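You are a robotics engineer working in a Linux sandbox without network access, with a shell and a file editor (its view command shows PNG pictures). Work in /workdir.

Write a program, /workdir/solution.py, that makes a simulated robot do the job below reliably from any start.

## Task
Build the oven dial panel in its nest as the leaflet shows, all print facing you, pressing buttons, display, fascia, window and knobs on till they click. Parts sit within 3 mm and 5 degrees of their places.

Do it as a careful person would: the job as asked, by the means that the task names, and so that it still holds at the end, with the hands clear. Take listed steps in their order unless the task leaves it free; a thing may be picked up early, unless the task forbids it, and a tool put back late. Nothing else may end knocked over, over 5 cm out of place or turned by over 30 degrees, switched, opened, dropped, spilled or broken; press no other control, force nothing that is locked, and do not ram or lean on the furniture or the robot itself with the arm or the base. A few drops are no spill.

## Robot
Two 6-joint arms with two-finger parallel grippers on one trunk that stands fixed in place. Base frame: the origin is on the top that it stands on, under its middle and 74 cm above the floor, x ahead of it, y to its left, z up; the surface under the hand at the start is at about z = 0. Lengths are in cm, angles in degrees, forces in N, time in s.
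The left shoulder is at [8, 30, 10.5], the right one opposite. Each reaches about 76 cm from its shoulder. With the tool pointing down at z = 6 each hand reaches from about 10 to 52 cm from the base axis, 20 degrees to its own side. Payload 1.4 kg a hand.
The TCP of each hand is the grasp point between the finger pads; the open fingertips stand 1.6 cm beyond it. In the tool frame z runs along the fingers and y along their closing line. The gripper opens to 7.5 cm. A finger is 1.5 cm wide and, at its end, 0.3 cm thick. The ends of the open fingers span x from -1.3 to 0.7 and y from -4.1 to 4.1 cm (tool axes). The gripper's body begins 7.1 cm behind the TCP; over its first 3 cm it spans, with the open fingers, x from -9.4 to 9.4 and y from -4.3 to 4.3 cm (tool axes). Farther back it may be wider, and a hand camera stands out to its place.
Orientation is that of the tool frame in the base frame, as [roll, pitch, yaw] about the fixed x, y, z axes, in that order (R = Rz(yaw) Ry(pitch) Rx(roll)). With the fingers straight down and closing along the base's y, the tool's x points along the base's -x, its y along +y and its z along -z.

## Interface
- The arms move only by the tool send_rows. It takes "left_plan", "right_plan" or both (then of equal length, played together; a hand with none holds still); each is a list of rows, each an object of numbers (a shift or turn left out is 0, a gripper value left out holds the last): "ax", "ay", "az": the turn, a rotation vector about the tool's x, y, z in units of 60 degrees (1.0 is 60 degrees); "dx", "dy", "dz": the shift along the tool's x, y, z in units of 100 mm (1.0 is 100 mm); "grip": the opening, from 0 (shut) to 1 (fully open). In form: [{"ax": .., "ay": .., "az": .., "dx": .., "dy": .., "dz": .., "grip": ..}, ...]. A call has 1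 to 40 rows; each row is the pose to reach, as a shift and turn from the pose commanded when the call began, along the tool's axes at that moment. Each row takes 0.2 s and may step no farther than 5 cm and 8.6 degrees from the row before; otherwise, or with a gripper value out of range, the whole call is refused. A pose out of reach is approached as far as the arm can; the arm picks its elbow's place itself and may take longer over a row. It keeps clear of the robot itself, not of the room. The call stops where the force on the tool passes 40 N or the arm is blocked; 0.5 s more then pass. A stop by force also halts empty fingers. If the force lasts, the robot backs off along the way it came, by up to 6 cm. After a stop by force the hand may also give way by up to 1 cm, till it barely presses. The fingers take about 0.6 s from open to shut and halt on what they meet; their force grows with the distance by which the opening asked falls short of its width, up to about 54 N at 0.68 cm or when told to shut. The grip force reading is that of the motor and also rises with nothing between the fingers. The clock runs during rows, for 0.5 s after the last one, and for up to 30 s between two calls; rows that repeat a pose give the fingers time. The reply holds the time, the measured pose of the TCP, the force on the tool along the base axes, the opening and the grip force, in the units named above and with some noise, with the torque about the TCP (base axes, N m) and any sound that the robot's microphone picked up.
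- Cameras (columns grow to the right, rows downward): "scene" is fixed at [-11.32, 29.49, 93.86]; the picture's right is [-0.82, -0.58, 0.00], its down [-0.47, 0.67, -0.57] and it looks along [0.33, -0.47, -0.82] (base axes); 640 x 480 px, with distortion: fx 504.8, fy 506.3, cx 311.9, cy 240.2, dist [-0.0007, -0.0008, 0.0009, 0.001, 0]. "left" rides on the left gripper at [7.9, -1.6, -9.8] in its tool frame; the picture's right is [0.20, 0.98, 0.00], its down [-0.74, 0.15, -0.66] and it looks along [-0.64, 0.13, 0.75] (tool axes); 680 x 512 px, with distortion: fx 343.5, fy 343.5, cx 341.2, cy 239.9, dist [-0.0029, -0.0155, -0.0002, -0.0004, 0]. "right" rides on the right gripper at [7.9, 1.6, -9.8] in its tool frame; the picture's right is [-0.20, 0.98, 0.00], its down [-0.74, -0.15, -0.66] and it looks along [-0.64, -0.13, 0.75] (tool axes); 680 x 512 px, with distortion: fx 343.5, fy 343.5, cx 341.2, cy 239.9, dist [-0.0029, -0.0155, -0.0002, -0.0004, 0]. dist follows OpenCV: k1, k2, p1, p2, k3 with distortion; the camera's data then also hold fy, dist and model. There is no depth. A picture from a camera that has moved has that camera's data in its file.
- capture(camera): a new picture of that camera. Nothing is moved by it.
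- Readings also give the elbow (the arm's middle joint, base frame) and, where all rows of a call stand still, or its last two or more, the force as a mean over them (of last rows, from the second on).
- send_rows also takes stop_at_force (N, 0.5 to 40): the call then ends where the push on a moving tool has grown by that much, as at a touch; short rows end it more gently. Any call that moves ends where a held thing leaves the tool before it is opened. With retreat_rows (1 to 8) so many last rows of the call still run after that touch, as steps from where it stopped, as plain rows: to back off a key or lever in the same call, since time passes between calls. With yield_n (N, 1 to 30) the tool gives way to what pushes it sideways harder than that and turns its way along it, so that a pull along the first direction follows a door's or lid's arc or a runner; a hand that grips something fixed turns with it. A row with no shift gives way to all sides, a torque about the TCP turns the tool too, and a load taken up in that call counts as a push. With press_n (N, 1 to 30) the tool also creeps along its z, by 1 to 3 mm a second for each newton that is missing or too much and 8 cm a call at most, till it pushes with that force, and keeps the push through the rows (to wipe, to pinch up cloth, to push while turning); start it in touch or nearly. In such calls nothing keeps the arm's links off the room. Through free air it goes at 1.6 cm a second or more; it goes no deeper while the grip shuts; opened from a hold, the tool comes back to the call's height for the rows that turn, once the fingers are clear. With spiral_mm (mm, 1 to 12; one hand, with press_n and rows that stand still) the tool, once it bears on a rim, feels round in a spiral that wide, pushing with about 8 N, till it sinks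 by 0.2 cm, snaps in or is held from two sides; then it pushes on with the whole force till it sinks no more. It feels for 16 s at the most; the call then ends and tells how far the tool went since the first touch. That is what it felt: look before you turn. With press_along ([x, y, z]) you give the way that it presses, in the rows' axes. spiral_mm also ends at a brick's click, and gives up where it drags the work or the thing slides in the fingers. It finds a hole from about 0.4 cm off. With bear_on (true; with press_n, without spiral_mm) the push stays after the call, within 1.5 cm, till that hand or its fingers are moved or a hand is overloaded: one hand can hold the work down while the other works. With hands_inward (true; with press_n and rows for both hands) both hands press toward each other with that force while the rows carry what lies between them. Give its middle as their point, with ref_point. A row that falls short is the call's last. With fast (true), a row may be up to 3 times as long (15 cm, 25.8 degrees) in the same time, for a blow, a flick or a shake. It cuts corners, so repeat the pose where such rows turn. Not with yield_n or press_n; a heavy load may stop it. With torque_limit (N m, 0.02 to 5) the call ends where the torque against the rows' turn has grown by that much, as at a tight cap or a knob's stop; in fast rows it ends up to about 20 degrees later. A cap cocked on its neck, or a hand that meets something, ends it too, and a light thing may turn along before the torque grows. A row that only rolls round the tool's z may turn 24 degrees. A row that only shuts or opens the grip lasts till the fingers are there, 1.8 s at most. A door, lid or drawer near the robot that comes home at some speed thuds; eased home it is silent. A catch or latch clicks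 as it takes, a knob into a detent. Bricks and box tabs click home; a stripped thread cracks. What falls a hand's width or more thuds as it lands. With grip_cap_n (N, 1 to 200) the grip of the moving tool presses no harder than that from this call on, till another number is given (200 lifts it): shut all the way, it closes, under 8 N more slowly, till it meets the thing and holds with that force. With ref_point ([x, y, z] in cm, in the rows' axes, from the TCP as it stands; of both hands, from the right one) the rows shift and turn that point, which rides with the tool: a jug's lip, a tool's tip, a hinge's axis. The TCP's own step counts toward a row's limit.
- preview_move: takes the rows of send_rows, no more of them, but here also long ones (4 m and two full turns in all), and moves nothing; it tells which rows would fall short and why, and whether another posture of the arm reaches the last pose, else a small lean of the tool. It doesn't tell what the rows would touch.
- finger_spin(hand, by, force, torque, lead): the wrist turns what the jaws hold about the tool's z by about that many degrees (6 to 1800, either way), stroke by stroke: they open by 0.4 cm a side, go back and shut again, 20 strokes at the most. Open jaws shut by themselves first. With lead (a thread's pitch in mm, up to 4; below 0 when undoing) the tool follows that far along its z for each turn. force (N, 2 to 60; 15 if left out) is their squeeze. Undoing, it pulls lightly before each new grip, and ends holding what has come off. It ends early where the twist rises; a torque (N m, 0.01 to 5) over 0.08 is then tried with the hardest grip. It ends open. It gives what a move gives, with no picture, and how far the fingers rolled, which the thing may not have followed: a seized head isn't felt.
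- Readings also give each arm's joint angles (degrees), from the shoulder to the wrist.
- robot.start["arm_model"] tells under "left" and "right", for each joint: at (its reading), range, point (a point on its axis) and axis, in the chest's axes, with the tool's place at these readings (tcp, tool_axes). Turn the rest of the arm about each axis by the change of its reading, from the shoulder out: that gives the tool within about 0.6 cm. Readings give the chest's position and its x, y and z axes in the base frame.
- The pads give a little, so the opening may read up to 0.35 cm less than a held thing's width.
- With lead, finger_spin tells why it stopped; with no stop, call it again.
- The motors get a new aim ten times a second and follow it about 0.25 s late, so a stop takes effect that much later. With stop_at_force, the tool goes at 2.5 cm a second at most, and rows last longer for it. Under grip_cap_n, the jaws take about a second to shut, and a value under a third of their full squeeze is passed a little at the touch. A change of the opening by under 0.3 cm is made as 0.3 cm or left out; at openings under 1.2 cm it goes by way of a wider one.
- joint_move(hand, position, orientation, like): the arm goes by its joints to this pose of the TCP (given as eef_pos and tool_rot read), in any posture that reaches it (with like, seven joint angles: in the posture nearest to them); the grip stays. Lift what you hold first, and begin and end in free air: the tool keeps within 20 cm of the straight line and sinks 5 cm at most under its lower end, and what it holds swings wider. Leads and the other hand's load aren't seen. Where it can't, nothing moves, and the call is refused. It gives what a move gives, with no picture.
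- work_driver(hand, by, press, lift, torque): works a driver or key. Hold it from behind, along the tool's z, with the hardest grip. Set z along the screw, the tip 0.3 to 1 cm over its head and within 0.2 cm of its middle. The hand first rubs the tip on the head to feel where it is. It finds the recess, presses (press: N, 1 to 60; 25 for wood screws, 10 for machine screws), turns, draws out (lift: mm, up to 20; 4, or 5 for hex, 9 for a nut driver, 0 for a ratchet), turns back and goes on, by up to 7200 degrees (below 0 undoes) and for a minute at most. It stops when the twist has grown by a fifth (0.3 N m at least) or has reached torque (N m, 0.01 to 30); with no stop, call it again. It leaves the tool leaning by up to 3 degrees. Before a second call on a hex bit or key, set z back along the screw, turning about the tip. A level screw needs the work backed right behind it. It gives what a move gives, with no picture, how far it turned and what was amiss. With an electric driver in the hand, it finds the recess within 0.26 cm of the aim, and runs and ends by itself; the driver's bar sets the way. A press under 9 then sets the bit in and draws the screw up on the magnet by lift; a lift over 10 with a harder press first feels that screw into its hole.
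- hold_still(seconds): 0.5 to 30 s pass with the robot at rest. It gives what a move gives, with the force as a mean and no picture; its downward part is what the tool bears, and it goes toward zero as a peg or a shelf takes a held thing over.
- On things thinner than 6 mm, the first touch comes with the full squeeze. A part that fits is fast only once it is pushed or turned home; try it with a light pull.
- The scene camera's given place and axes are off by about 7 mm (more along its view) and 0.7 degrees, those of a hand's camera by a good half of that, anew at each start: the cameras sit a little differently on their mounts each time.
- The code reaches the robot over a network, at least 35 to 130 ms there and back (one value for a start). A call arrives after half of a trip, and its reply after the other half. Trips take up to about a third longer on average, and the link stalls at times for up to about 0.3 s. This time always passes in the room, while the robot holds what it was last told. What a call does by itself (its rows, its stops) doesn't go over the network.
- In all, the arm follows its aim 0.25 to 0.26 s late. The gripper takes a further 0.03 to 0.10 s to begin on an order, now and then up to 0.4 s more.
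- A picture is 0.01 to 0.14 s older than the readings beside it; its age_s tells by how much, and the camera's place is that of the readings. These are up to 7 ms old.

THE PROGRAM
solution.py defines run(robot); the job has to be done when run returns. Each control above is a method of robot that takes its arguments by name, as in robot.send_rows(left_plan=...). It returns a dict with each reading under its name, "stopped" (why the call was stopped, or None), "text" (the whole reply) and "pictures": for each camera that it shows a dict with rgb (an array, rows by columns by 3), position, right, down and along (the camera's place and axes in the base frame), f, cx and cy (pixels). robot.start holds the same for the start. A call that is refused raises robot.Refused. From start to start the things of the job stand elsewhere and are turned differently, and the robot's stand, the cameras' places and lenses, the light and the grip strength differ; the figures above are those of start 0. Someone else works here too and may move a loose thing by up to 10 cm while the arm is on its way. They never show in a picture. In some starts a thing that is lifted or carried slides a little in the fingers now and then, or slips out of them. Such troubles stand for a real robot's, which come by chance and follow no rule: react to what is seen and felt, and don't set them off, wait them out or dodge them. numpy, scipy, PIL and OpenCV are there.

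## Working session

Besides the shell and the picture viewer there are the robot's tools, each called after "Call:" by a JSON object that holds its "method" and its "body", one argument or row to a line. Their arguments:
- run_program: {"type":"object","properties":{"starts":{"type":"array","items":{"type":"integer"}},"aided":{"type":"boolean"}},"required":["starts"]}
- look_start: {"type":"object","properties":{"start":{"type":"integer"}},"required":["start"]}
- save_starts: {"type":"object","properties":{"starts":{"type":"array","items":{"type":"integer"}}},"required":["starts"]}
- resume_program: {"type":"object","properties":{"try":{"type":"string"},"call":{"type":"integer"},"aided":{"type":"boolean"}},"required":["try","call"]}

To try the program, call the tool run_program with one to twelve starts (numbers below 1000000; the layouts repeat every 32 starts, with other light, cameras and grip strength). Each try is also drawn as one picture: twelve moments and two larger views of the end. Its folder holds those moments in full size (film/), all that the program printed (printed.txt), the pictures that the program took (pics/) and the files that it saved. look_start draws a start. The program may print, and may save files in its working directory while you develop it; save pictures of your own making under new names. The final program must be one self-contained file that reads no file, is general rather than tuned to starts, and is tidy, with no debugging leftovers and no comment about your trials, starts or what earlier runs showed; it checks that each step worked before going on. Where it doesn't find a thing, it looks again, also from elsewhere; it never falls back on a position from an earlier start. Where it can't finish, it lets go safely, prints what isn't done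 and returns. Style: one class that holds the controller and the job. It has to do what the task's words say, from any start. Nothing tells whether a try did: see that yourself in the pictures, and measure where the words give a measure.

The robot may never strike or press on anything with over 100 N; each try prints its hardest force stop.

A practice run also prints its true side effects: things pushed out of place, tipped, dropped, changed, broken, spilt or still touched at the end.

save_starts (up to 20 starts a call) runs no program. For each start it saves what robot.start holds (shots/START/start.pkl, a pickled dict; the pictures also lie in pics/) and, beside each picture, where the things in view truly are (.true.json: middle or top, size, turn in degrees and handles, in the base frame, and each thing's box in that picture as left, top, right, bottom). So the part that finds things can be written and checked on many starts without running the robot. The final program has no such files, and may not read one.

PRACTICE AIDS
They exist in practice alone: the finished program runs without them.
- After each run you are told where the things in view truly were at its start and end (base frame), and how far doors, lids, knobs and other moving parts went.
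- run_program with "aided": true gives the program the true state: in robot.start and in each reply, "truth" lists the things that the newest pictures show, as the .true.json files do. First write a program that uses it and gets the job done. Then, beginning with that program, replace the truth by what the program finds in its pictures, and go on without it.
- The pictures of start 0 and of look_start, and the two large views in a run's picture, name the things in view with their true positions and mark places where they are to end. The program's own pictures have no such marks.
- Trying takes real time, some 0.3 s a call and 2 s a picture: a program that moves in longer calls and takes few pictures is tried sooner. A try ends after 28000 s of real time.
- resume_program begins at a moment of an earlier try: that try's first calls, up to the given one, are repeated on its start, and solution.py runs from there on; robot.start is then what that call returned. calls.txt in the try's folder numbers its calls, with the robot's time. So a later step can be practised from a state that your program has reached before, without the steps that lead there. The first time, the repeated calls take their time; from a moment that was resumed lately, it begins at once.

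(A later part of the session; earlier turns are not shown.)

```bash
cd /workdir && cat src/h_job.py; cat dev/hooks.py; cat build.sh
```

```text
    # ------------------------------------------------------------ taking, setting down and seating

    def posture(self, arm, tool):
        links = self.links_for(arm, tool, 0.5)
        if links is None:
            raise Hitch("a place is out of reach")
        return links

    def examine(self, arm, thing):
        """Looks at a loose part from near by, and finds it there anew."""
        shot = self.look(arm)
        result = self.seek(shot, thing, thing.pose, 0.6, 240)
        thing.result = result  # DEV
        if result.share < 0.45 or result.count < 20:
            self.refuted.append((thing.name, thing.pose[:2, 3]))
            raise Hitch("the %s isn't where it was" % thing.name)
        self.accept(shot, thing, result)

    def take(self, thing, pick):
        """Grips a part and lifts it. False if it lies so differently that the grip has to be planned anew."""
        arm, grip = pick.arm, pick.grip

        def goal(height):
            """The grip, drawn up between the fingers."""
            closing = (thing.pose @ pick.turn @ grip.shut)[:3, 1]
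            return shift(*(height * unit(Z - closing[2] * closing))) @ thing.pose @ pick.turn @ grip.pose

        opening = min(grip.width + 1.5, 7.5)
        self.travel(arm, self.posture(arm, shift(z=3.0) @ goal(0)), opening)
        self.examine(arm, thing)
        change = to_twist(inverse(pick.pose) @ thing.pose)
        if (np.linalg.norm(change[:3]) > 1.5 or np.linalg.norm(change[3:]) > 15
                or self.hold_cost(arm, goal(0), self.hand_points(opening - 0.5), self.obstacles(thing), 2.0) is None):
            return False
        self.glide(arm, goal(1.8))
        if not self.measure(self.look(arm), thing):
            self.examine(arm, thing)
        self.settle(arm, goal(1.6), TIPS, grip.width / 2, 0.2)
        self.glide(arm, goal(0))
        if self.above(arm, goal(0), TIPS) > 0.6:
            raise Hitch("the fingers met something over the %s" % thing.name)
        self.settle(arm, goal(0), TIPS, grip.width / 2, 0.07)
        self.set_fingers(arm, 0.0)
        if not grip.width - 0.5 < arm.opening < grip.width + 0.2 + grip.skew / 25:
            raise Hitch("the fingers missed the %s" % thing.name)
        # Shutting centres the part between the pads and squares it to them.
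        thing.pose = thing.pose @ pick.turn
        slope, lever = self.relation(arm, arm.links, thing), adjoint(grip.pose @ shift(*TIPS))
        off = to_twist(inverse(thing.pose @ grip.pose) @ self.tool(arm)) * [1, 0, 1, 0, 1, 0]
        thing.taken = thing.grasp = inverse(grip.shut @ to_pose(off))
        seating = spread(*[0.05 + grip.skew / 80] * 3, 0.7 + grip.skew / 2, 2.5, 0.7 + grip.skew / 2)
        thing.taken_doubt = slope @ self.doubt @ slope.T / 2 + lever @ seating @ lever.T
        thing.slid_doubt = thing.taken_doubt + lever @ spread(0.25, 0, 0.3, 0, 8, 0) @ lever.T
        thing.pick, thing.squeezed = pick, arm.opening
        arm.held, thing.pose = thing, None
        self.rise(arm, 3.0)
        return True

    def above(self, arm, goal, point):
        """How much higher a point of the tool is than at the goal."""
        return (apply(self.tool(arm), point) - apply(goal, point))[2]

    def lower(self, arm, goal, point, stages):
        """Lowers the tool toward a pose, to these heights over it, till something bears it; returns its last height."""
        for stage in stages:
            slack = arm.slack
            for _ in range(2):  # friction in the joints may hold the tool back once
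                self.glide(arm, shift(z=stage) @ goal, 0.3)
                left = self.above(arm, goal, point)
                self.staged(arm, goal, point, stage)  # DEV
                if left < stage + 0.2:
                    break
            else:
                arm.slack = slack
                break
        return left

    def release(self, arm, room):
        """Opens the fingers and lifts them clear."""
        thing, arm.held = arm.held, None
        self.put(thing, self.tool(arm) @ thing.grasp, spread(0.3, 0.3, 0.2, 3, 3, 3))
        self.set_fingers(arm, thing.pick.grip.width + room)
        self.rise(arm, 3.0)

    def set_down(self, arm, pose):
        thing = arm.held
        thing.moves += 1
        self.travel(arm, self.posture(arm, shift(z=3.0) @ pose @ inverse(thing.grasp)))
        self.look(arm)
        self.glide(arm, shift(z=1.2) @ pose @ inverse(thing.grasp))
        self.lower(arm, pose @ inverse(thing.grasp), TIPS, (0.4, -0.1))
        self.ease(arm)
        self.release(arm, 1.5)
        self.examine(arm, thing)

    def jostle_board(self):
        """A push may shift the board a little on its posts."""
        if self.board.seat is not None:
            self.loosen(self.board, spread(0.04, 0.04, 0.01, 0, 0, 0.15))

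    def insert(self, arm, step, turned):
        """Pushes the held part into its seat, trying beside it till it goes down and, if it is to, clicks."""
        thing, kind = arm.held, arm.held.kind

        def goal(height, offset=(0, 0)):
            return self.seat_of(step) @ turned @ shift(z=height) @ inverse(thing.grasp) @ shift(*offset)

        def foot():
            return apply(thing.grasp, [0, 0, kind.low])

        hover = self.hover_height(thing, step)
        self.travel(arm, self.posture(arm, goal(hover)))
        self.look(arm)
        self.glide(arm, goal(hover - 0.5))
        for offset in SEARCH:
            self.glide(arm, goal(kind.entry + 0.7, offset))
            for _ in range(3):
                if not {"nest", "board"} & set(self.look(arm).shows):
                    raise Hitch("the panel can't be seen")
                if not self.settle(arm, goal(kind.entry + 0.55, offset), foot(), kind.length / 2, 0.08):
                    break
            # Going straight down, the joints keep their way, so each stage makes up for the errors of the last.
            tool = self.tool(arm)
            home = shift(*(apply(goal(0, offset), foot()) - apply(tool, foot()))) @ tool
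            stages = [kind.entry + 0.25, *np.arange(kind.entry - 0.05, kind.tight, -0.6), kind.tight - 0.1]
            self.snapped = False
            left = self.lower(arm, home, foot(), stages)
            if kind.rubbed and 0.15 < left < 1.4:
                self.push(arm, shift(z=left - 0.3) @ home, foot(), 6, RUBS)
                left = self.above(arm, home, foot())
            for force in (8, 15, 22, 30) if kind.clicks else (6, 12)[:1 + (left > 0.15)]:
                if not self.snapped and not arm.adrift and (force < 20 or left < 0.25):
                    self.push(arm, shift(z=max(left - 0.3, min(left, 0.1))) @ home, foot(), force)
                    left = self.above(arm, home, foot())
            self.ease(arm)
            if self.above(arm, goal(0), foot()) > 0.15:
                self.look(arm)
            if self.snapped == kind.clicks and self.above(arm, goal(0), foot()) < (0.4 if kind.clicks else 0.25):
                return
            self.rise(arm, kind.entry + 1.2 - self.above(arm, goal(0), foot()))
            self.jostle_board()
            if arm.adrift:
                self.resync(arm)
        raise Hitch("the %s doesn't go in" % thing.name)

    def height_seen(self, arm, thing, step, turned):
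        """How far above its seat a picture shows a part, or None if it doesn't show it there."""
        tip = 8 / max(thing.kind.length, 4)
        for again in (False, True):
            if again:
                self.rise(arm, 2.0)
            thing.pose = None
            shot = self.look(arm)
            self.put(thing, self.seat_of(step) @ turned, spread(0.07, 0.07, 0.4, 1.5, tip, tip), self.named[step.base])
            expected = self.expect(shot, thing)
            result = fit_well(shot.view, thing.kind.carried, expected.pose, expected.doubt)
            thing.result = result  # DEV
            self.kept(shot, thing)  # DEV
            if result.share > 0.33:
                self.learn(expected, result)
                return (inverse(self.seat_of(step)) @ thing.pose)[2, 3]
        return None

    def seat(self, arm, step, turned):
        """Fits the held part, lets go, and checks that it is home."""
        thing = arm.held
        self.insert(arm, step, turned)
        self.release(arm, 0.6)
        height = self.height_seen(arm, thing, step, turned)
        if not thing.kind.clicks and (height is None or height > 0.35):
            raise Hitch("the %s isn't in its seat" % thing.name)
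        self.add_to_panel(thing, step)

    def add_to_panel(self, thing, step):
        """Makes a fitted part one with the landmark that it sits on. To the other landmark it only hides things."""
        base = self.named[step.base]
        play = spread(0.07, 0.07, 0.05, 0.4, 0.15, 0.3) if thing is self.board else np.zeros((6, 6))
        self.put(thing, base.pose @ inverse(base.seat) @ step.seat, play, base)
        thing.seat = step.seat
        for landmark in (self.nest, self.board):
            if landmark.seat is not None and landmark is not thing:
                shape = moved(thing.kind.fitted, inverse(landmark.seat) @ step.seat)
                shows = landmark is base and thing is not self.board
                landmark.shape = joined([landmark.shape, shape if shows else plain(shape)])
        self.jostle_board()
        self.steps.pop(0)

    # ------------------------------------------------------------ the job

    def advance(self):
        """Takes one part, and seats it or sets it down in a better place."""
        step = self.steps[0]
        way = self.plan(step)
        if self.take(way.thing, way.pick):
            if way.seats:
                self.seat(way.pick.arm, step, way.place.turn)
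            else:
                self.set_down(way.pick.arm, way.place.pose @ way.place.turn)

    def withdraw(self, arm):
        """Lifts a hand clear, sets down what it holds, and parks it."""
        if not arm.held and arm.grip == 0 and arm.opening > 0.3:
            self.set_fingers(arm, arm.opening + 1.0)
        if self.tool(arm)[2, 3] < 11:
            self.rise(arm, 4.0)
        if arm.held:
            way = self.detour(arm.held, [arm.held.pick])
            if way is None:
                raise Hitch("there is no room for the %s" % arm.held.name)
            self.set_down(arm, way.place.pose @ way.place.turn)
        self.park(arm)

    def clear_hands(self):
        for arm in self.arms:
            if not arm.parked:
                self.withdraw(arm)

    def build(self):
        for arm in self.arms:
            self.find_mount(arm, self.robot.start["pictures"][arm.hand])
        lost, tries, reason = True, 0, None
        while self.steps and tries < 10:
            left = len(self.steps)
            try:
                if lost:
                    self.survey()
                lost = False
                self.advance()
            except (Hitch, self.robot.Refused) as hitch:
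                lost, reason = True, hitch
                self.hitched(hitch)  # DEV
            tries = tries + 1 if len(self.steps) == left else 0
        for _ in range(3):
            try:
                self.clear_hands()
            except (Hitch, self.robot.Refused):
                continue
        if self.steps:
            print("Not fitted: %s (%s)." % (", ".join(step.name for step in self.steps), reason))


def run(robot):
    PanelBuilder(robot).build()


# ---------------------------------------------------------------- DEV HOOKS (not part of the final file)
import pickle, traceback, time, zlib, sys, os
np.set_printoptions(precision=2, suppress=True, linewidth=200)
LOGF = None; REC = []; CTL = []; NOTES = []
RESUME = None; STOP_AFTER = None
def log(*a): print(*a, file=LOGF, flush=True)
def wrap(name, before=None, after=None):
    f = getattr(PanelBuilder, name); static = isinstance(PanelBuilder.__dict__[name], staticmethod)
    def g(self, *a, **k):
        c = before(self, *a, **k) if before else None
        r = f(*a, **k) if static else f(self, *a, **k)
        if after: after(self, r, c, *a, **k)
        return r
    setattr(PanelBuilder, name, g)
def res(t, r=None): r = r or t.result; return '%s s%.2f n%d' % (t.name, r.share, r.count)
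def b_send(self, arm, rows, *a, **k): return arm.joints.copy(), arm.command.copy(), self.calls
def a_send(self, r, c, arm, rows, *a, **k):
    CTL.append((arm.hand, sys._getframe(3 if sys._getframe(2).f_code.co_name == 'steer' else 2).f_code.co_name, c[0], c[1], rows[-1], arm.joints.copy(), len(rows), arm.held and arm.held.name))
def b_note(self, arm, reply):
    extra = [l for l in reply['text'].split('\n') if not l.startswith(('left_', 'right_', 'left joints', 'right joints', 'clock', 'chest', 'head', 'stops so far'))]
    if extra: log('      TEXT', extra, 'call', self.calls)
def a_shot(self, r, c, arm, picture):
    r.i = len(REC); REC.append(dict(hand=arm.hand, jpg=cv2.imencode('.jpg', picture['rgb'], [1, 95])[1], meta={k: v for k, v in picture.items() if k != 'rgb'}, opening=arm.opening, mount=arm.mount, fits=[], cam=self.camera(r), call=self.calls, links=r.links))
def keep(self, shot, t, result, tag=''):
    REC[shot.i]['fits'].append((t.name + tag, result.pose, result.share, result.count, len(STEPS) - len(self.steps)))
def a_measure(self, r, c, shot, t):
    if t.result.count:
        keep(self, shot, t, t.result)
        if not self.surveying and t.name not in ('tray', 'rest'): log('      #%d' % shot.i, res(t), r, 'moved', to_twist(inverse(c) @ t.result.pose))
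def b_measure(self, shot, t): return inverse(self.camera(shot)) @ t.pose
def a_held(self, r, c, shot):
    t = shot.arm.held; keep(self, shot, t, t.result, '*'); slid = t.taken is not c
    log('      #%d held' % shot.i, res(t), '| s%.2f n%d' % (t.slid.share, t.slid.count), 'SLID' if slid else 'vs taken', to_twist(inverse(c) @ t.grasp), 'w %.2f' % shot.arm.opening)
    if slid: NOTES.append('slid ' + t.name)
def a_accept(self, r, c, shot, t, result):
    keep(self, shot, t, result)
    if not self.surveying: log('      #%d accept %s s%.2f n%d' % (shot.i, t.name, result.share, result.count), t.pose[:3, 3], 'yaw %.1f lean %.1f' % (yaw_of(t.pose), lean_of(t.pose)))
def b_survey(self): self.surveying = True; log('SURVEY call', self.calls, 'shot', len(REC))
def a_survey(self, r, c):
    self.surveying = False
    log('  ' + '; '.join('%s %s' % (t.name, 'MISSING' if t.pose is None else '%.1f,%.1f,%.0f c%.0f s%.0f' % (*t.pose[:2, 3], yaw_of(t.pose), t.best.colour * 100, t.best.share * 100)) for t in self.things if t.seat is None and (t.pose is None or getattr(t, 'best', None))))
def b_take(self, t, pick): log('  take', t.name, t.pose[:3, 3], pick.arm.hand, 'tilt', pick.grip.tilt, 'w', pick.grip.width, 'cost %.1f' % pick.cost, 'q', self.links_for(pick.arm, pick.pose @ pick.turn @ pick.grip.pose).round(), 'call', self.calls)
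def a_take(self, r, c, t, pick):
    if r: log('    taken: w %.2f' % t.squeezed, 'off', to_twist(pick.grip.pose @ t.taken))
    else: log('    REPLAN'); NOTES.append('replan ' + t.name)
def a_settle(self, r, c, arm, goal, point, *a): log('    settle %d calls' % (self.calls - c), apply(self.tool(arm), point) - apply(goal, point), to_twist(self.tool(arm) @ inverse(goal))[3:])
def a_lower(self, r, c, arm, goal, point, h): log('    lower: left %.2f' % r, apply(self.tool(arm), point) - apply(goal, point), to_twist(self.tool(arm) @ inverse(goal))[3:], 'F', self.reply[arm.hand + '_wrist_force'])
def where(self, arm):
    if arm.held: return to_twist(inverse(self.seat_of(self.steps[0])) @ self.tool(arm) @ arm.held.grasp)
    return apply(inverse(self.seat_of(self.steps[0])) @ self.tool(arm), TIPS)
def a_push(self, r, c, arm, goal, point, force, rubs=()): log('    %s %.0f' % ('rub' if len(rubs) else 'push', force), where(self, arm), 'F', self.reply[arm.hand + '_wrist_force'])
def a_ease(self, r, c, arm): log('    eased', where(self, arm)[:3], 'F', self.reply[arm.hand + '_wrist_force'])
def b_add(self, t, step): log('    SEATED', t.name, to_twist(inverse(self.seat_of(step)) @ t.pose))
def hitched(self, h):
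    if 'where it was' in str(h): log('      last seek s%.2f n%d' % self.sought)
    log('HITCH', h, 'call', self.calls, 'shot', len(REC), 'in', '>'.join(f.name for f in traceback.extract_tb(h.__traceback__) if f.name != 'g')); NOTES.append('H:%s' % str(h)[:60]); self.surveying = False
    if len([n for n in NOTES if n.startswith('H:')]) >= MAX_HITCHES: raise RuntimeError('hitches')
PanelBuilder.hitched = hitched
def surprised(self, shot, r): log('      #%d SURPRISE s%.2f n%d' % (shot.i, r.share, r.count)); NOTES.append('surprise')
PanelBuilder.surprised = surprised
def kept(self, shot, t): keep(self, shot, t, t.result); log('      #%d at seat' % shot.i, res(t))
PanelBuilder.kept = kept
def staged(self, arm, goal, point, stage): e = apply(self.tool(arm), point) - apply(goal, point); log('      stage %.2f' % stage, e, 'F', self.reply[arm.hand + '_wrist_force'])
PanelBuilder.staged = staged
def b_advance(self):
    if STOP_AFTER is not None and len(STEPS) - len(self.steps) >= STOP_AFTER: raise RuntimeError('stop')
    save(self); log('STEP', self.steps[0].name, self.steps[0].seat[:3, 3], 'call', self.calls, 'clock', self.reply['clock'], 'real %.0f cpu %.0f' % (time.time() - T0, time.process_time()))
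wrap('send', b_send, a_send); wrap('note', b_note); wrap('make_shot', None, a_shot); wrap('measure', b_measure, a_measure); wrap('measure_held', lambda self, shot: shot.arm.held.taken, a_held)
wrap('seek', None, lambda self, r, *a: setattr(self, 'sought', (r.share, r.count))); wrap('accept', None, a_accept); wrap('survey', b_survey, a_survey); wrap('take', b_take, a_take); wrap('settle', lambda self, *a: self.calls, a_settle)
wrap('lower', None, a_lower); wrap('push', None, a_push); wrap('ease', None, a_ease); wrap('add_to_panel', b_add); wrap('advance', b_advance)
wrap('set_down', lambda self, arm, pose: log('  set down at', pose[:3, 3], round(yaw_of(pose))))
wrap('seat', lambda self, arm, step, turned: log('  seat', arm.held.name, 'q', self.posture(arm, self.seat_of(step) @ turned @ inverse(arm.held.grasp)).round(), 'call', self.calls))
wrap('height_seen', None, lambda self, r, c, *a: log('    height seen', r and round(r, 2)))
wrap('resync', None, lambda self, r, c, arm: log('    resync', arm.joints - arm.command))
wrap('travel', None, lambda self, r, c, *a, **k: self.spare < 0 and (log('    TIGHT ROUTE %.1f' % self.spare), NOTES.append('tight %.1f' % self.spare)))
def save(self):
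    for t in self.things:
        t.result = t.slid = None
    d = {k: v for k, v in self.__dict__.items() if k != 'robot' and not callable(v)}; d['reply'] = {k: v for k, v in self.reply.items() if k != 'pictures'}
    open('state%d.pkl' % self.calls, 'wb').write(zlib.compress(pickle.dumps(d), 1))
def load(b, path):
    b.__dict__.update(pickle.loads(zlib.decompress(open(path, 'rb').read()))); b.steps = STEPS[len(STEPS) - len(b.steps):]
    for a in b.arms: a.leaning = False
    for t in b.things:
        if t.shape is t.kind.shape: t.shape = KINDS[t.name].shape
        t.kind = KINDS[t.name]; t.moves = getattr(t, 'moves', 0)
class Counting:
    def __init__(s, robot): s.r = robot; s.start = robot.start; s.Refused = robot.Refused; s.b = None
    def __getattr__(s, k):
        f = getattr(s.r, k)
        def g(**kw):
            s.b.calls += 1; return f(**kw)
        return g
MAX_HITCHES = 4
def run(robot):
    global LOGF, T0
    LOGF = open('log.txt', 'w'); T0 = time.time(); c = Counting(robot)
    if RESUME:
        b = c.b = PanelBuilder.__new__(PanelBuilder); b.robot = c; load(b, RESUME); b.find_mount = lambda *a: 1; c.start = dict(pictures=dict(left=0, right=0))
        b.survey = lambda: b.__dict__.pop('survey')
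    else:
        b = c.b = PanelBuilder(c); b.calls = 0; b.surveying = False
    try: b.build()
    except Exception as e: log(traceback.format_exc()[-900:]); print('FAILED', repr(e), len(b.steps), 'left')
    finally:
        log('END calls', b.calls, 'real %.0f cpu %.0f' % (time.time() - T0, time.process_time())); pickle.dump(REC, open('rec.pkl', 'wb')); pickle.dump(CTL, open('ctl.pkl', 'wb'))
        print('; '.join(NOTES))
#!/bin/sh
# build.sh [final]
cd /workdir; if [ "$1" = final ]; then cat src/*.py > solution.py; else cat src/*.py dev/hooks.py $1 > solution.py; fi; python -c "import ast;ast.parse(open('/workdir/solution.py').read())"; wc -l solution.py
```

```bash
cd /workdir && grep -h -B3 -A1 "left the tool" runs/*/log.txt | cut -c1-220 | head -60; cat dev/ed.py; cat dev/mock.py; cat /tmp/x_drop.py
```

```text
    settle 1 calls [-0.01 -0.03  0.02] [-0.03  0.12  0.48]
    taken: w 3.71 off [ 0.    0.12 -0.    0.1  -0.   -0.  ]
  set down at [16.62 54.47  0.16] 90
      TEXT ['stopped in row 17 (left hand): the held thing left the tool; the commanded pose is now the measured one']
(thing)
--
    r = f(self, *a, **k)
  File "solution.py", line 880, in send
    raise Hitch("the arm was stopped: " + str(reply["stopped"]))
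<run_path>.Hitch: the arm was stopped: stopped in row 17 (left hand): the held thing left the tool; the commanded pose is now the measured one

--
      TEXT ['the left forearm leant on something, up to 5 N'] call 414
      TEXT ['the left forearm leant on something, up to 6 N'] call 415
    settle 8 calls [-0.01  0.    0.46] [-0.89  0.22  0.23]
      TEXT ['stopped in row 4 (left hand): the held thing left the tool; the commanded pose is now the measured one'] call 417
HITCH the display slipped out of the fingers call 417 shot 86 in build>advance>take>rise>glide>steer>send
--
    settle 1 calls [ 0.01 -0.    0.12] [-0.02  0.08  0.04]
    taken: w 5.75 off [-0.01  0.   -0.14 -0.   -0.02  0.  ]
  seat fascia q [ 10.  -7. 127.  57.  16.  81.] call 441
      TEXT ['stopped in row 37 (right hand): the held thing left the tool; the commanded pose is now the measured one'] call 442
HITCH the fascia slipped out of the fingers call 442 shot 100 in build>advance>seat>insert>travel>send
--
    settle 0 calls [0.03 0.02 0.08] [ 0.01 -0.11 -0.08]
    taken: w 1.04 off [ 0.03  0.   -0.03  0.   -0.    0.  ]
DROP spacer [ 34.94 -23.04   7.17] lean 0 8 25
      TEXT ['stopped in row 12 (right hand): the held thing left the tool; the commanded pose is now the measured one'] call 44
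  h the spacer slipped out of the fingers
--
      #31 plate s0.75 n172 True moved [ 0.03 -0.    0.04  0.09  0.   -0.02]
    settle 0 calls [-0.14 -0.07  0.13] [ 0.03  0.26 -0.11]
    settle 1 calls [-0.04  0.    0.1 ] [-0.19 -0.03 -0.08]
      TEXT ['stopped in row 6 (left hand): the held thing left the tool; the commanded pose is now the measured one'] call 94
HITCH the plate slipped out of the fingers call 94 shot 32 in build>advance>take>rise>glide>steer>send
--
    settle 1 calls [-0.04 -0.03 -0.06] [-0.07  0.12 -0.25]
    taken: w 5.76 off [ 0.03  0.    0.03  0.   -0.07  0.  ]
  set down at [40.85  3.44  3.3 ] 90
      TEXT ['stopped in row 5 (right hand): the held thing left the tool; the commanded pose is now the measured one'] call 445
HITCH the fascia slipped out of the fingers call 445 shot 103 in build>advance>set_down>travel>send
--
    settle 1 calls [-0.05  0.01  0.02] [-0.1   0.51 -0.  ]
    taken: w 5.78 off [ 0.02 -0.   -0.06 -0.   -0.06  0.  ]
  seat fascia q [-24.  -2. 122.  64.  14. 113.] call 490
      TEXT ['stopped in row 5 (left hand): the held thing left the tool; the commanded pose is now the measured one'] call 491
HITCH the fascia slipped out of the fingers call 491 shot 117 in build>advance>seat>insert>travel>send
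--
    settle 1 calls [ 0.04 -0.    0.06] [0.07 0.14 0.66]
    taken: w 5.75 off [ 0.01 -0.   -0.06 -0.   -0.07  0.  ]
  seat fascia q [ 23.  -5. 127.  57.  -0.  68.] call 653
      TEXT ['stopped in row 8 (right hand): the held thing left the tool; the commanded pose is now the measured one'] call 654
HITCH the fascia slipped out of the fingers call 654 shot 160 in build>advance>seat>insert>travel>send
def sub(f,a,b,n=1):
    f='/workdir/src/'+{'a':'a_geo','b':'b_shapes','c':'c_parts','d':'d_vision','e':'e_map','f':'f_move','g':'g_plan','h':'h_job','k':'../dev/hooks'}[f]+'.py'
    s=open(f).read(); assert s.count(a)>=1,(f,a); assert n==0 or s.count(a)==1,('ambiguous',f,a); open(f,'w').write(s.replace(a,b))
def cut(f,a,b,new):
    """replace from a up to (not including) b"""
    f='/workdir/src/'+{'a':'a_geo','b':'b_shapes','c':'c_parts','d':'d_vision','e':'e_map','f':'f_move','g':'g_plan','h':'h_job','k':'../dev/hooks'}[f]+'.py'
    s=open(f).read(); assert s.count(a)==1,(f,a,s.count(a)); i=s.index(a); j=s.index(b,i) if b else len(s); open(f,'w').write(s[:i]+new+s[j:])
"""Dry run of the job with ideal vision: python mock.py STATE.pkl|start ..."""
import sys,os,pickle,time,zlib
os.makedirs('/tmp/mock',exist_ok=True); os.chdir('/tmp/mock')
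exec(compile(open('/workdir/solution.py').read(),'/workdir/solution.py','exec'))
class Refused(Exception): pass
class Mock:
    Refused=Refused
    def __init__(s,pic): s.pic=pic; s.aim={}; s.q={}; s.open={'left':0,'right':0}; s.low=99
    def reply(s,text=''):
        r=dict(stopped=None,text=text,clock=0)
        for h in HANDS:
            T=tool_pose(h,s.q[h]); r[h+'_eef_pos']=T[:3,3]; r[h+'_tool_rot']=Rotation.from_matrix(T[:3,:3]).as_euler('xyz',True); r[h+'_gripper_width']=s.open[h]; r[h+'_wrist_force']=0; r[h+'_joint angles']=[0]*7
        return r
    def send_rows(s,**k):
        (key,plan),=k.items(); h=key[:-5]; prev=a=s.aim[h]; arm=s.b.arms[h=='right']
        for row in plan:
            T=a@to_pose(np.array([row[k]*v for k,v in zip(ROW_KEYS,ROW_UNITS)])); d=to_twist(inverse(prev)@T); prev=T
            assert np.linalg.norm(d[:3])<=5 and np.linalg.norm(d[3:])<=8.6,d
            q=joints_for(h,T); assert q is not None; pl=PLAY+[0,.0165*np.hypot(*(joint_frames(h,q)[3][:2,3]-SHOULDER[h][:2])),0,0,0,0]; s.q[h]=np.clip(s.q[h],q-pl,q+pl)
        s.aim[h]=T; g=plan[-1]['grip']*7.5; names=[f.name for f in traceback.extract_stack()]
        if g>0 or not arm.held: s.open[h]=g
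        if g==0 and 'take' in names and not arm.held: s.open[h]=s.width-.1
        return s.reply('heard: snap' if 'push' in names and s.b.steps[0].name not in('plate','spacer','board') else '')
    def capture(s,camera):
        p=dict(s.pic); arm=s.b.arms[camera=='right']; C=tool_pose(camera,s.q[camera])@arm.given_mount
        p.update(position=C[:3,3],right=C[:3,0],down=C[:3,1],along=C[:3,2]); return dict(pictures={camera:p})
P=PanelBuilder; FULL=os.environ.get('FULL')
def fake(pose): return Record(pose=pose,share=.9,count=99.,information=np.zeros((6,6)))
def patch():
    P.measure=lambda self,shot,t:True
    P.seek=lambda self,shot,t,pose,w,e:fake(inverse(self.camera(shot))@pose)
    P.accept=lambda self,shot,t,r:None; P.height_seen=lambda self,arm,t,step,turned:(setattr(t,"pose",self.seat_of(step)),0.0)[1]
    if not FULL: P.measure_held=lambda self,shot:None
    wrap('take',lambda self,t,pick:setattr(M,'width',pick.grip.width))
def from_survey(s):
    L=pickle.load(open(f'/workdir/runs/010_start{s}/log.pkl','rb')); start=dict(L[0][3]); start['pictures']={'left':L[0][2],'right':L[1][2]}
    b=P(Record(start=start)); shots=[]; b.calls=0; b.surveying=True
    for tag,h,p,r,t in L:
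        arm=b.arms[h=='right']; arm.opening=r[h+'_gripper_width']; arm.links=joints_for(h,read_tool(r,h))
        if tag=='start': b.find_mount(arm,p)
        elif tag!='open': shots.append(b.make_shot(arm,p))
    for th in b.things: (b.find_leaflet if th.name=='leaflet' else b.find)(th,shots)
    for arm in b.arms: arm.command=arm.joints=arm.links; arm.aim=tool_pose(arm.hand,arm.links); arm.grip=0
    b.calls=s; save(b); b.surveying=False
if __name__=='__main__':
    LOGF=open('pre.txt','w')
    for a in sys.argv[1:]:
        if a.isdigit() and not os.path.exists(f'state{a}.pkl'): from_survey(int(a))
    patch(); save=lambda s:None
    pic=pickle.load(open('/workdir/shots/0/start.pkl','rb'))['pictures']['left']
    for a in sys.argv[1:]:
        M=Mock(pic); b=P.__new__(P); load(b,f'state{a}.pkl' if a.isdigit() else a); M.start=dict(pictures=dict(left=0,right=0)); b.robot=c=Counting(M); c.b=M.b=b; b.calls=0; b.surveying=False
        for arm in b.arms: M.aim[arm.hand]=arm.aim; M.q[arm.hand]=arm.joints
        b.find_mount=lambda *a:1; b.survey=b.clear_hands; T0=time.time(); tag=a if a.isdigit() else a.split('start')[1].split('/')[0]; LOGF=open(f'log{tag}.txt','w'); NOTES.clear(); REC.clear(); MAX_HITCHES=2
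        try: b.build()
        except Exception as e: str(e)=="hitches" or print(traceback.format_exc()[-700:])
        L=open(f'log{tag}.txt').read().split('\n')
        print(tag,'calls',b.calls,'t %.0f'%(time.time()-T0),NOTES,'relays',[L[i-k].split()[1] for i,l in enumerate(L) if l.startswith('  set down') for k in [next(k for k in range(50) if L[i-k].startswith('  take '))]],'max cost',max(float(l.split('cost')[1].split()[0]) for l in L if l.startswith('  take ')),flush=True)

def build(self):
    for arm in self.arms: self.find_mount(arm, self.robot.start["pictures"][arm.hand])
    self.survey(); rng = np.random.default_rng(int(abs(self.named['plate'].pose[0, 3]) * 100)); real = self.robot.r.send_rows; drop = {}
    def send_rows(**kw):
        self.calls += 1
        if drop:
            plan = list(kw.values())[0]; k = int(rng.uniform(.1, .6) * len(plan)); arm = drop.pop('arm')
            for r in plan[k:k + 2]: r['grip'] = min(1, (arm.opening + 1.5) / 7.5)
            T = arm.aim @ to_pose(np.array([plan[k][x] for x in ROW_KEYS]) * ROW_UNITS); P = self.tool(arm, joints_for(arm.hand, T)) @ arm.held.grasp
            log('DROP', arm.held.name, P[:3, 3], 'lean %.0f' % lean_of(P), k, len(plan))
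        return real(**kw)
    self.robot.send_rows = send_rows
    for name in ['spacer'] * 4 + list(BUTTON_COLOURS) + ['knob'] * 2 + ['window', 'display', 'board', 'plate', 'fascia']:
        try:
            t = next(t for t in self.loose() if t.name == name); pick = self.picks(t)[0]
            if not self.take(t, pick): continue
            arm = pick.arm; pts = self.hand_points(0)
            for _ in range(200):
                goal = np.array([rng.uniform(-50, 50), rng.uniform(0, 40), rng.uniform(70, 120), 0, 0, rng.uniform(-90, 90)]); goal[3] = 180 - goal[1] - goal[2]
                if goal[3] < 85 and 8 < self.tool(arm, goal)[2, 3] < 11 and self.clearance(arm, goal, np.vstack([pts, apply(t.grasp, self.outline_points(t.kind))]), self.obstacles()) > 3 and abs(goal - arm.links)[0] > 25: break
            drop['arm'] = arm
            self.travel(arm, goal); self.send(arm, [arm.command] * 4)
            log('NOT DROPPED')
        except (Hitch, StopIteration, IndexError) as h: log('  h', h)
    self.clear_hands(); T = {}
    cap = self.robot.r.capture
    def capture(**kw):
        r = cap(**kw); TR.append(r['truth']); return r
    TR = []; self.robot.capture = capture; n0 = len(REC)
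    self.sweep(*SWEEPS[0]); self.sweep(*SWEEPS[2])
    pickle.dump((n0, TR), open('truth.pkl', 'wb')); seen = []
    for tr in list(TR):
        for x in (tr if isinstance(tr, list) else tr['things']):
            p = np.array(x.get('centre', [0,0,0]))
            if any(w in str(x.get('name', x)) for w in ('button', 'spacer', 'knob', 'display', 'fascia', 'plate', 'dial board')) and all(np.linalg.norm(p - s) > .3 for s in seen):
                seen.append(p); log('TRUE', len(REC), x)
                try: self.look_closer(p * [1, 1, 0])
                except Hitch as h: log('  h', h)
    pickle.dump((n0, TR), open('truth.pkl', 'wb')); save(self); self.clear_hands()
PanelBuilder.build = build
```

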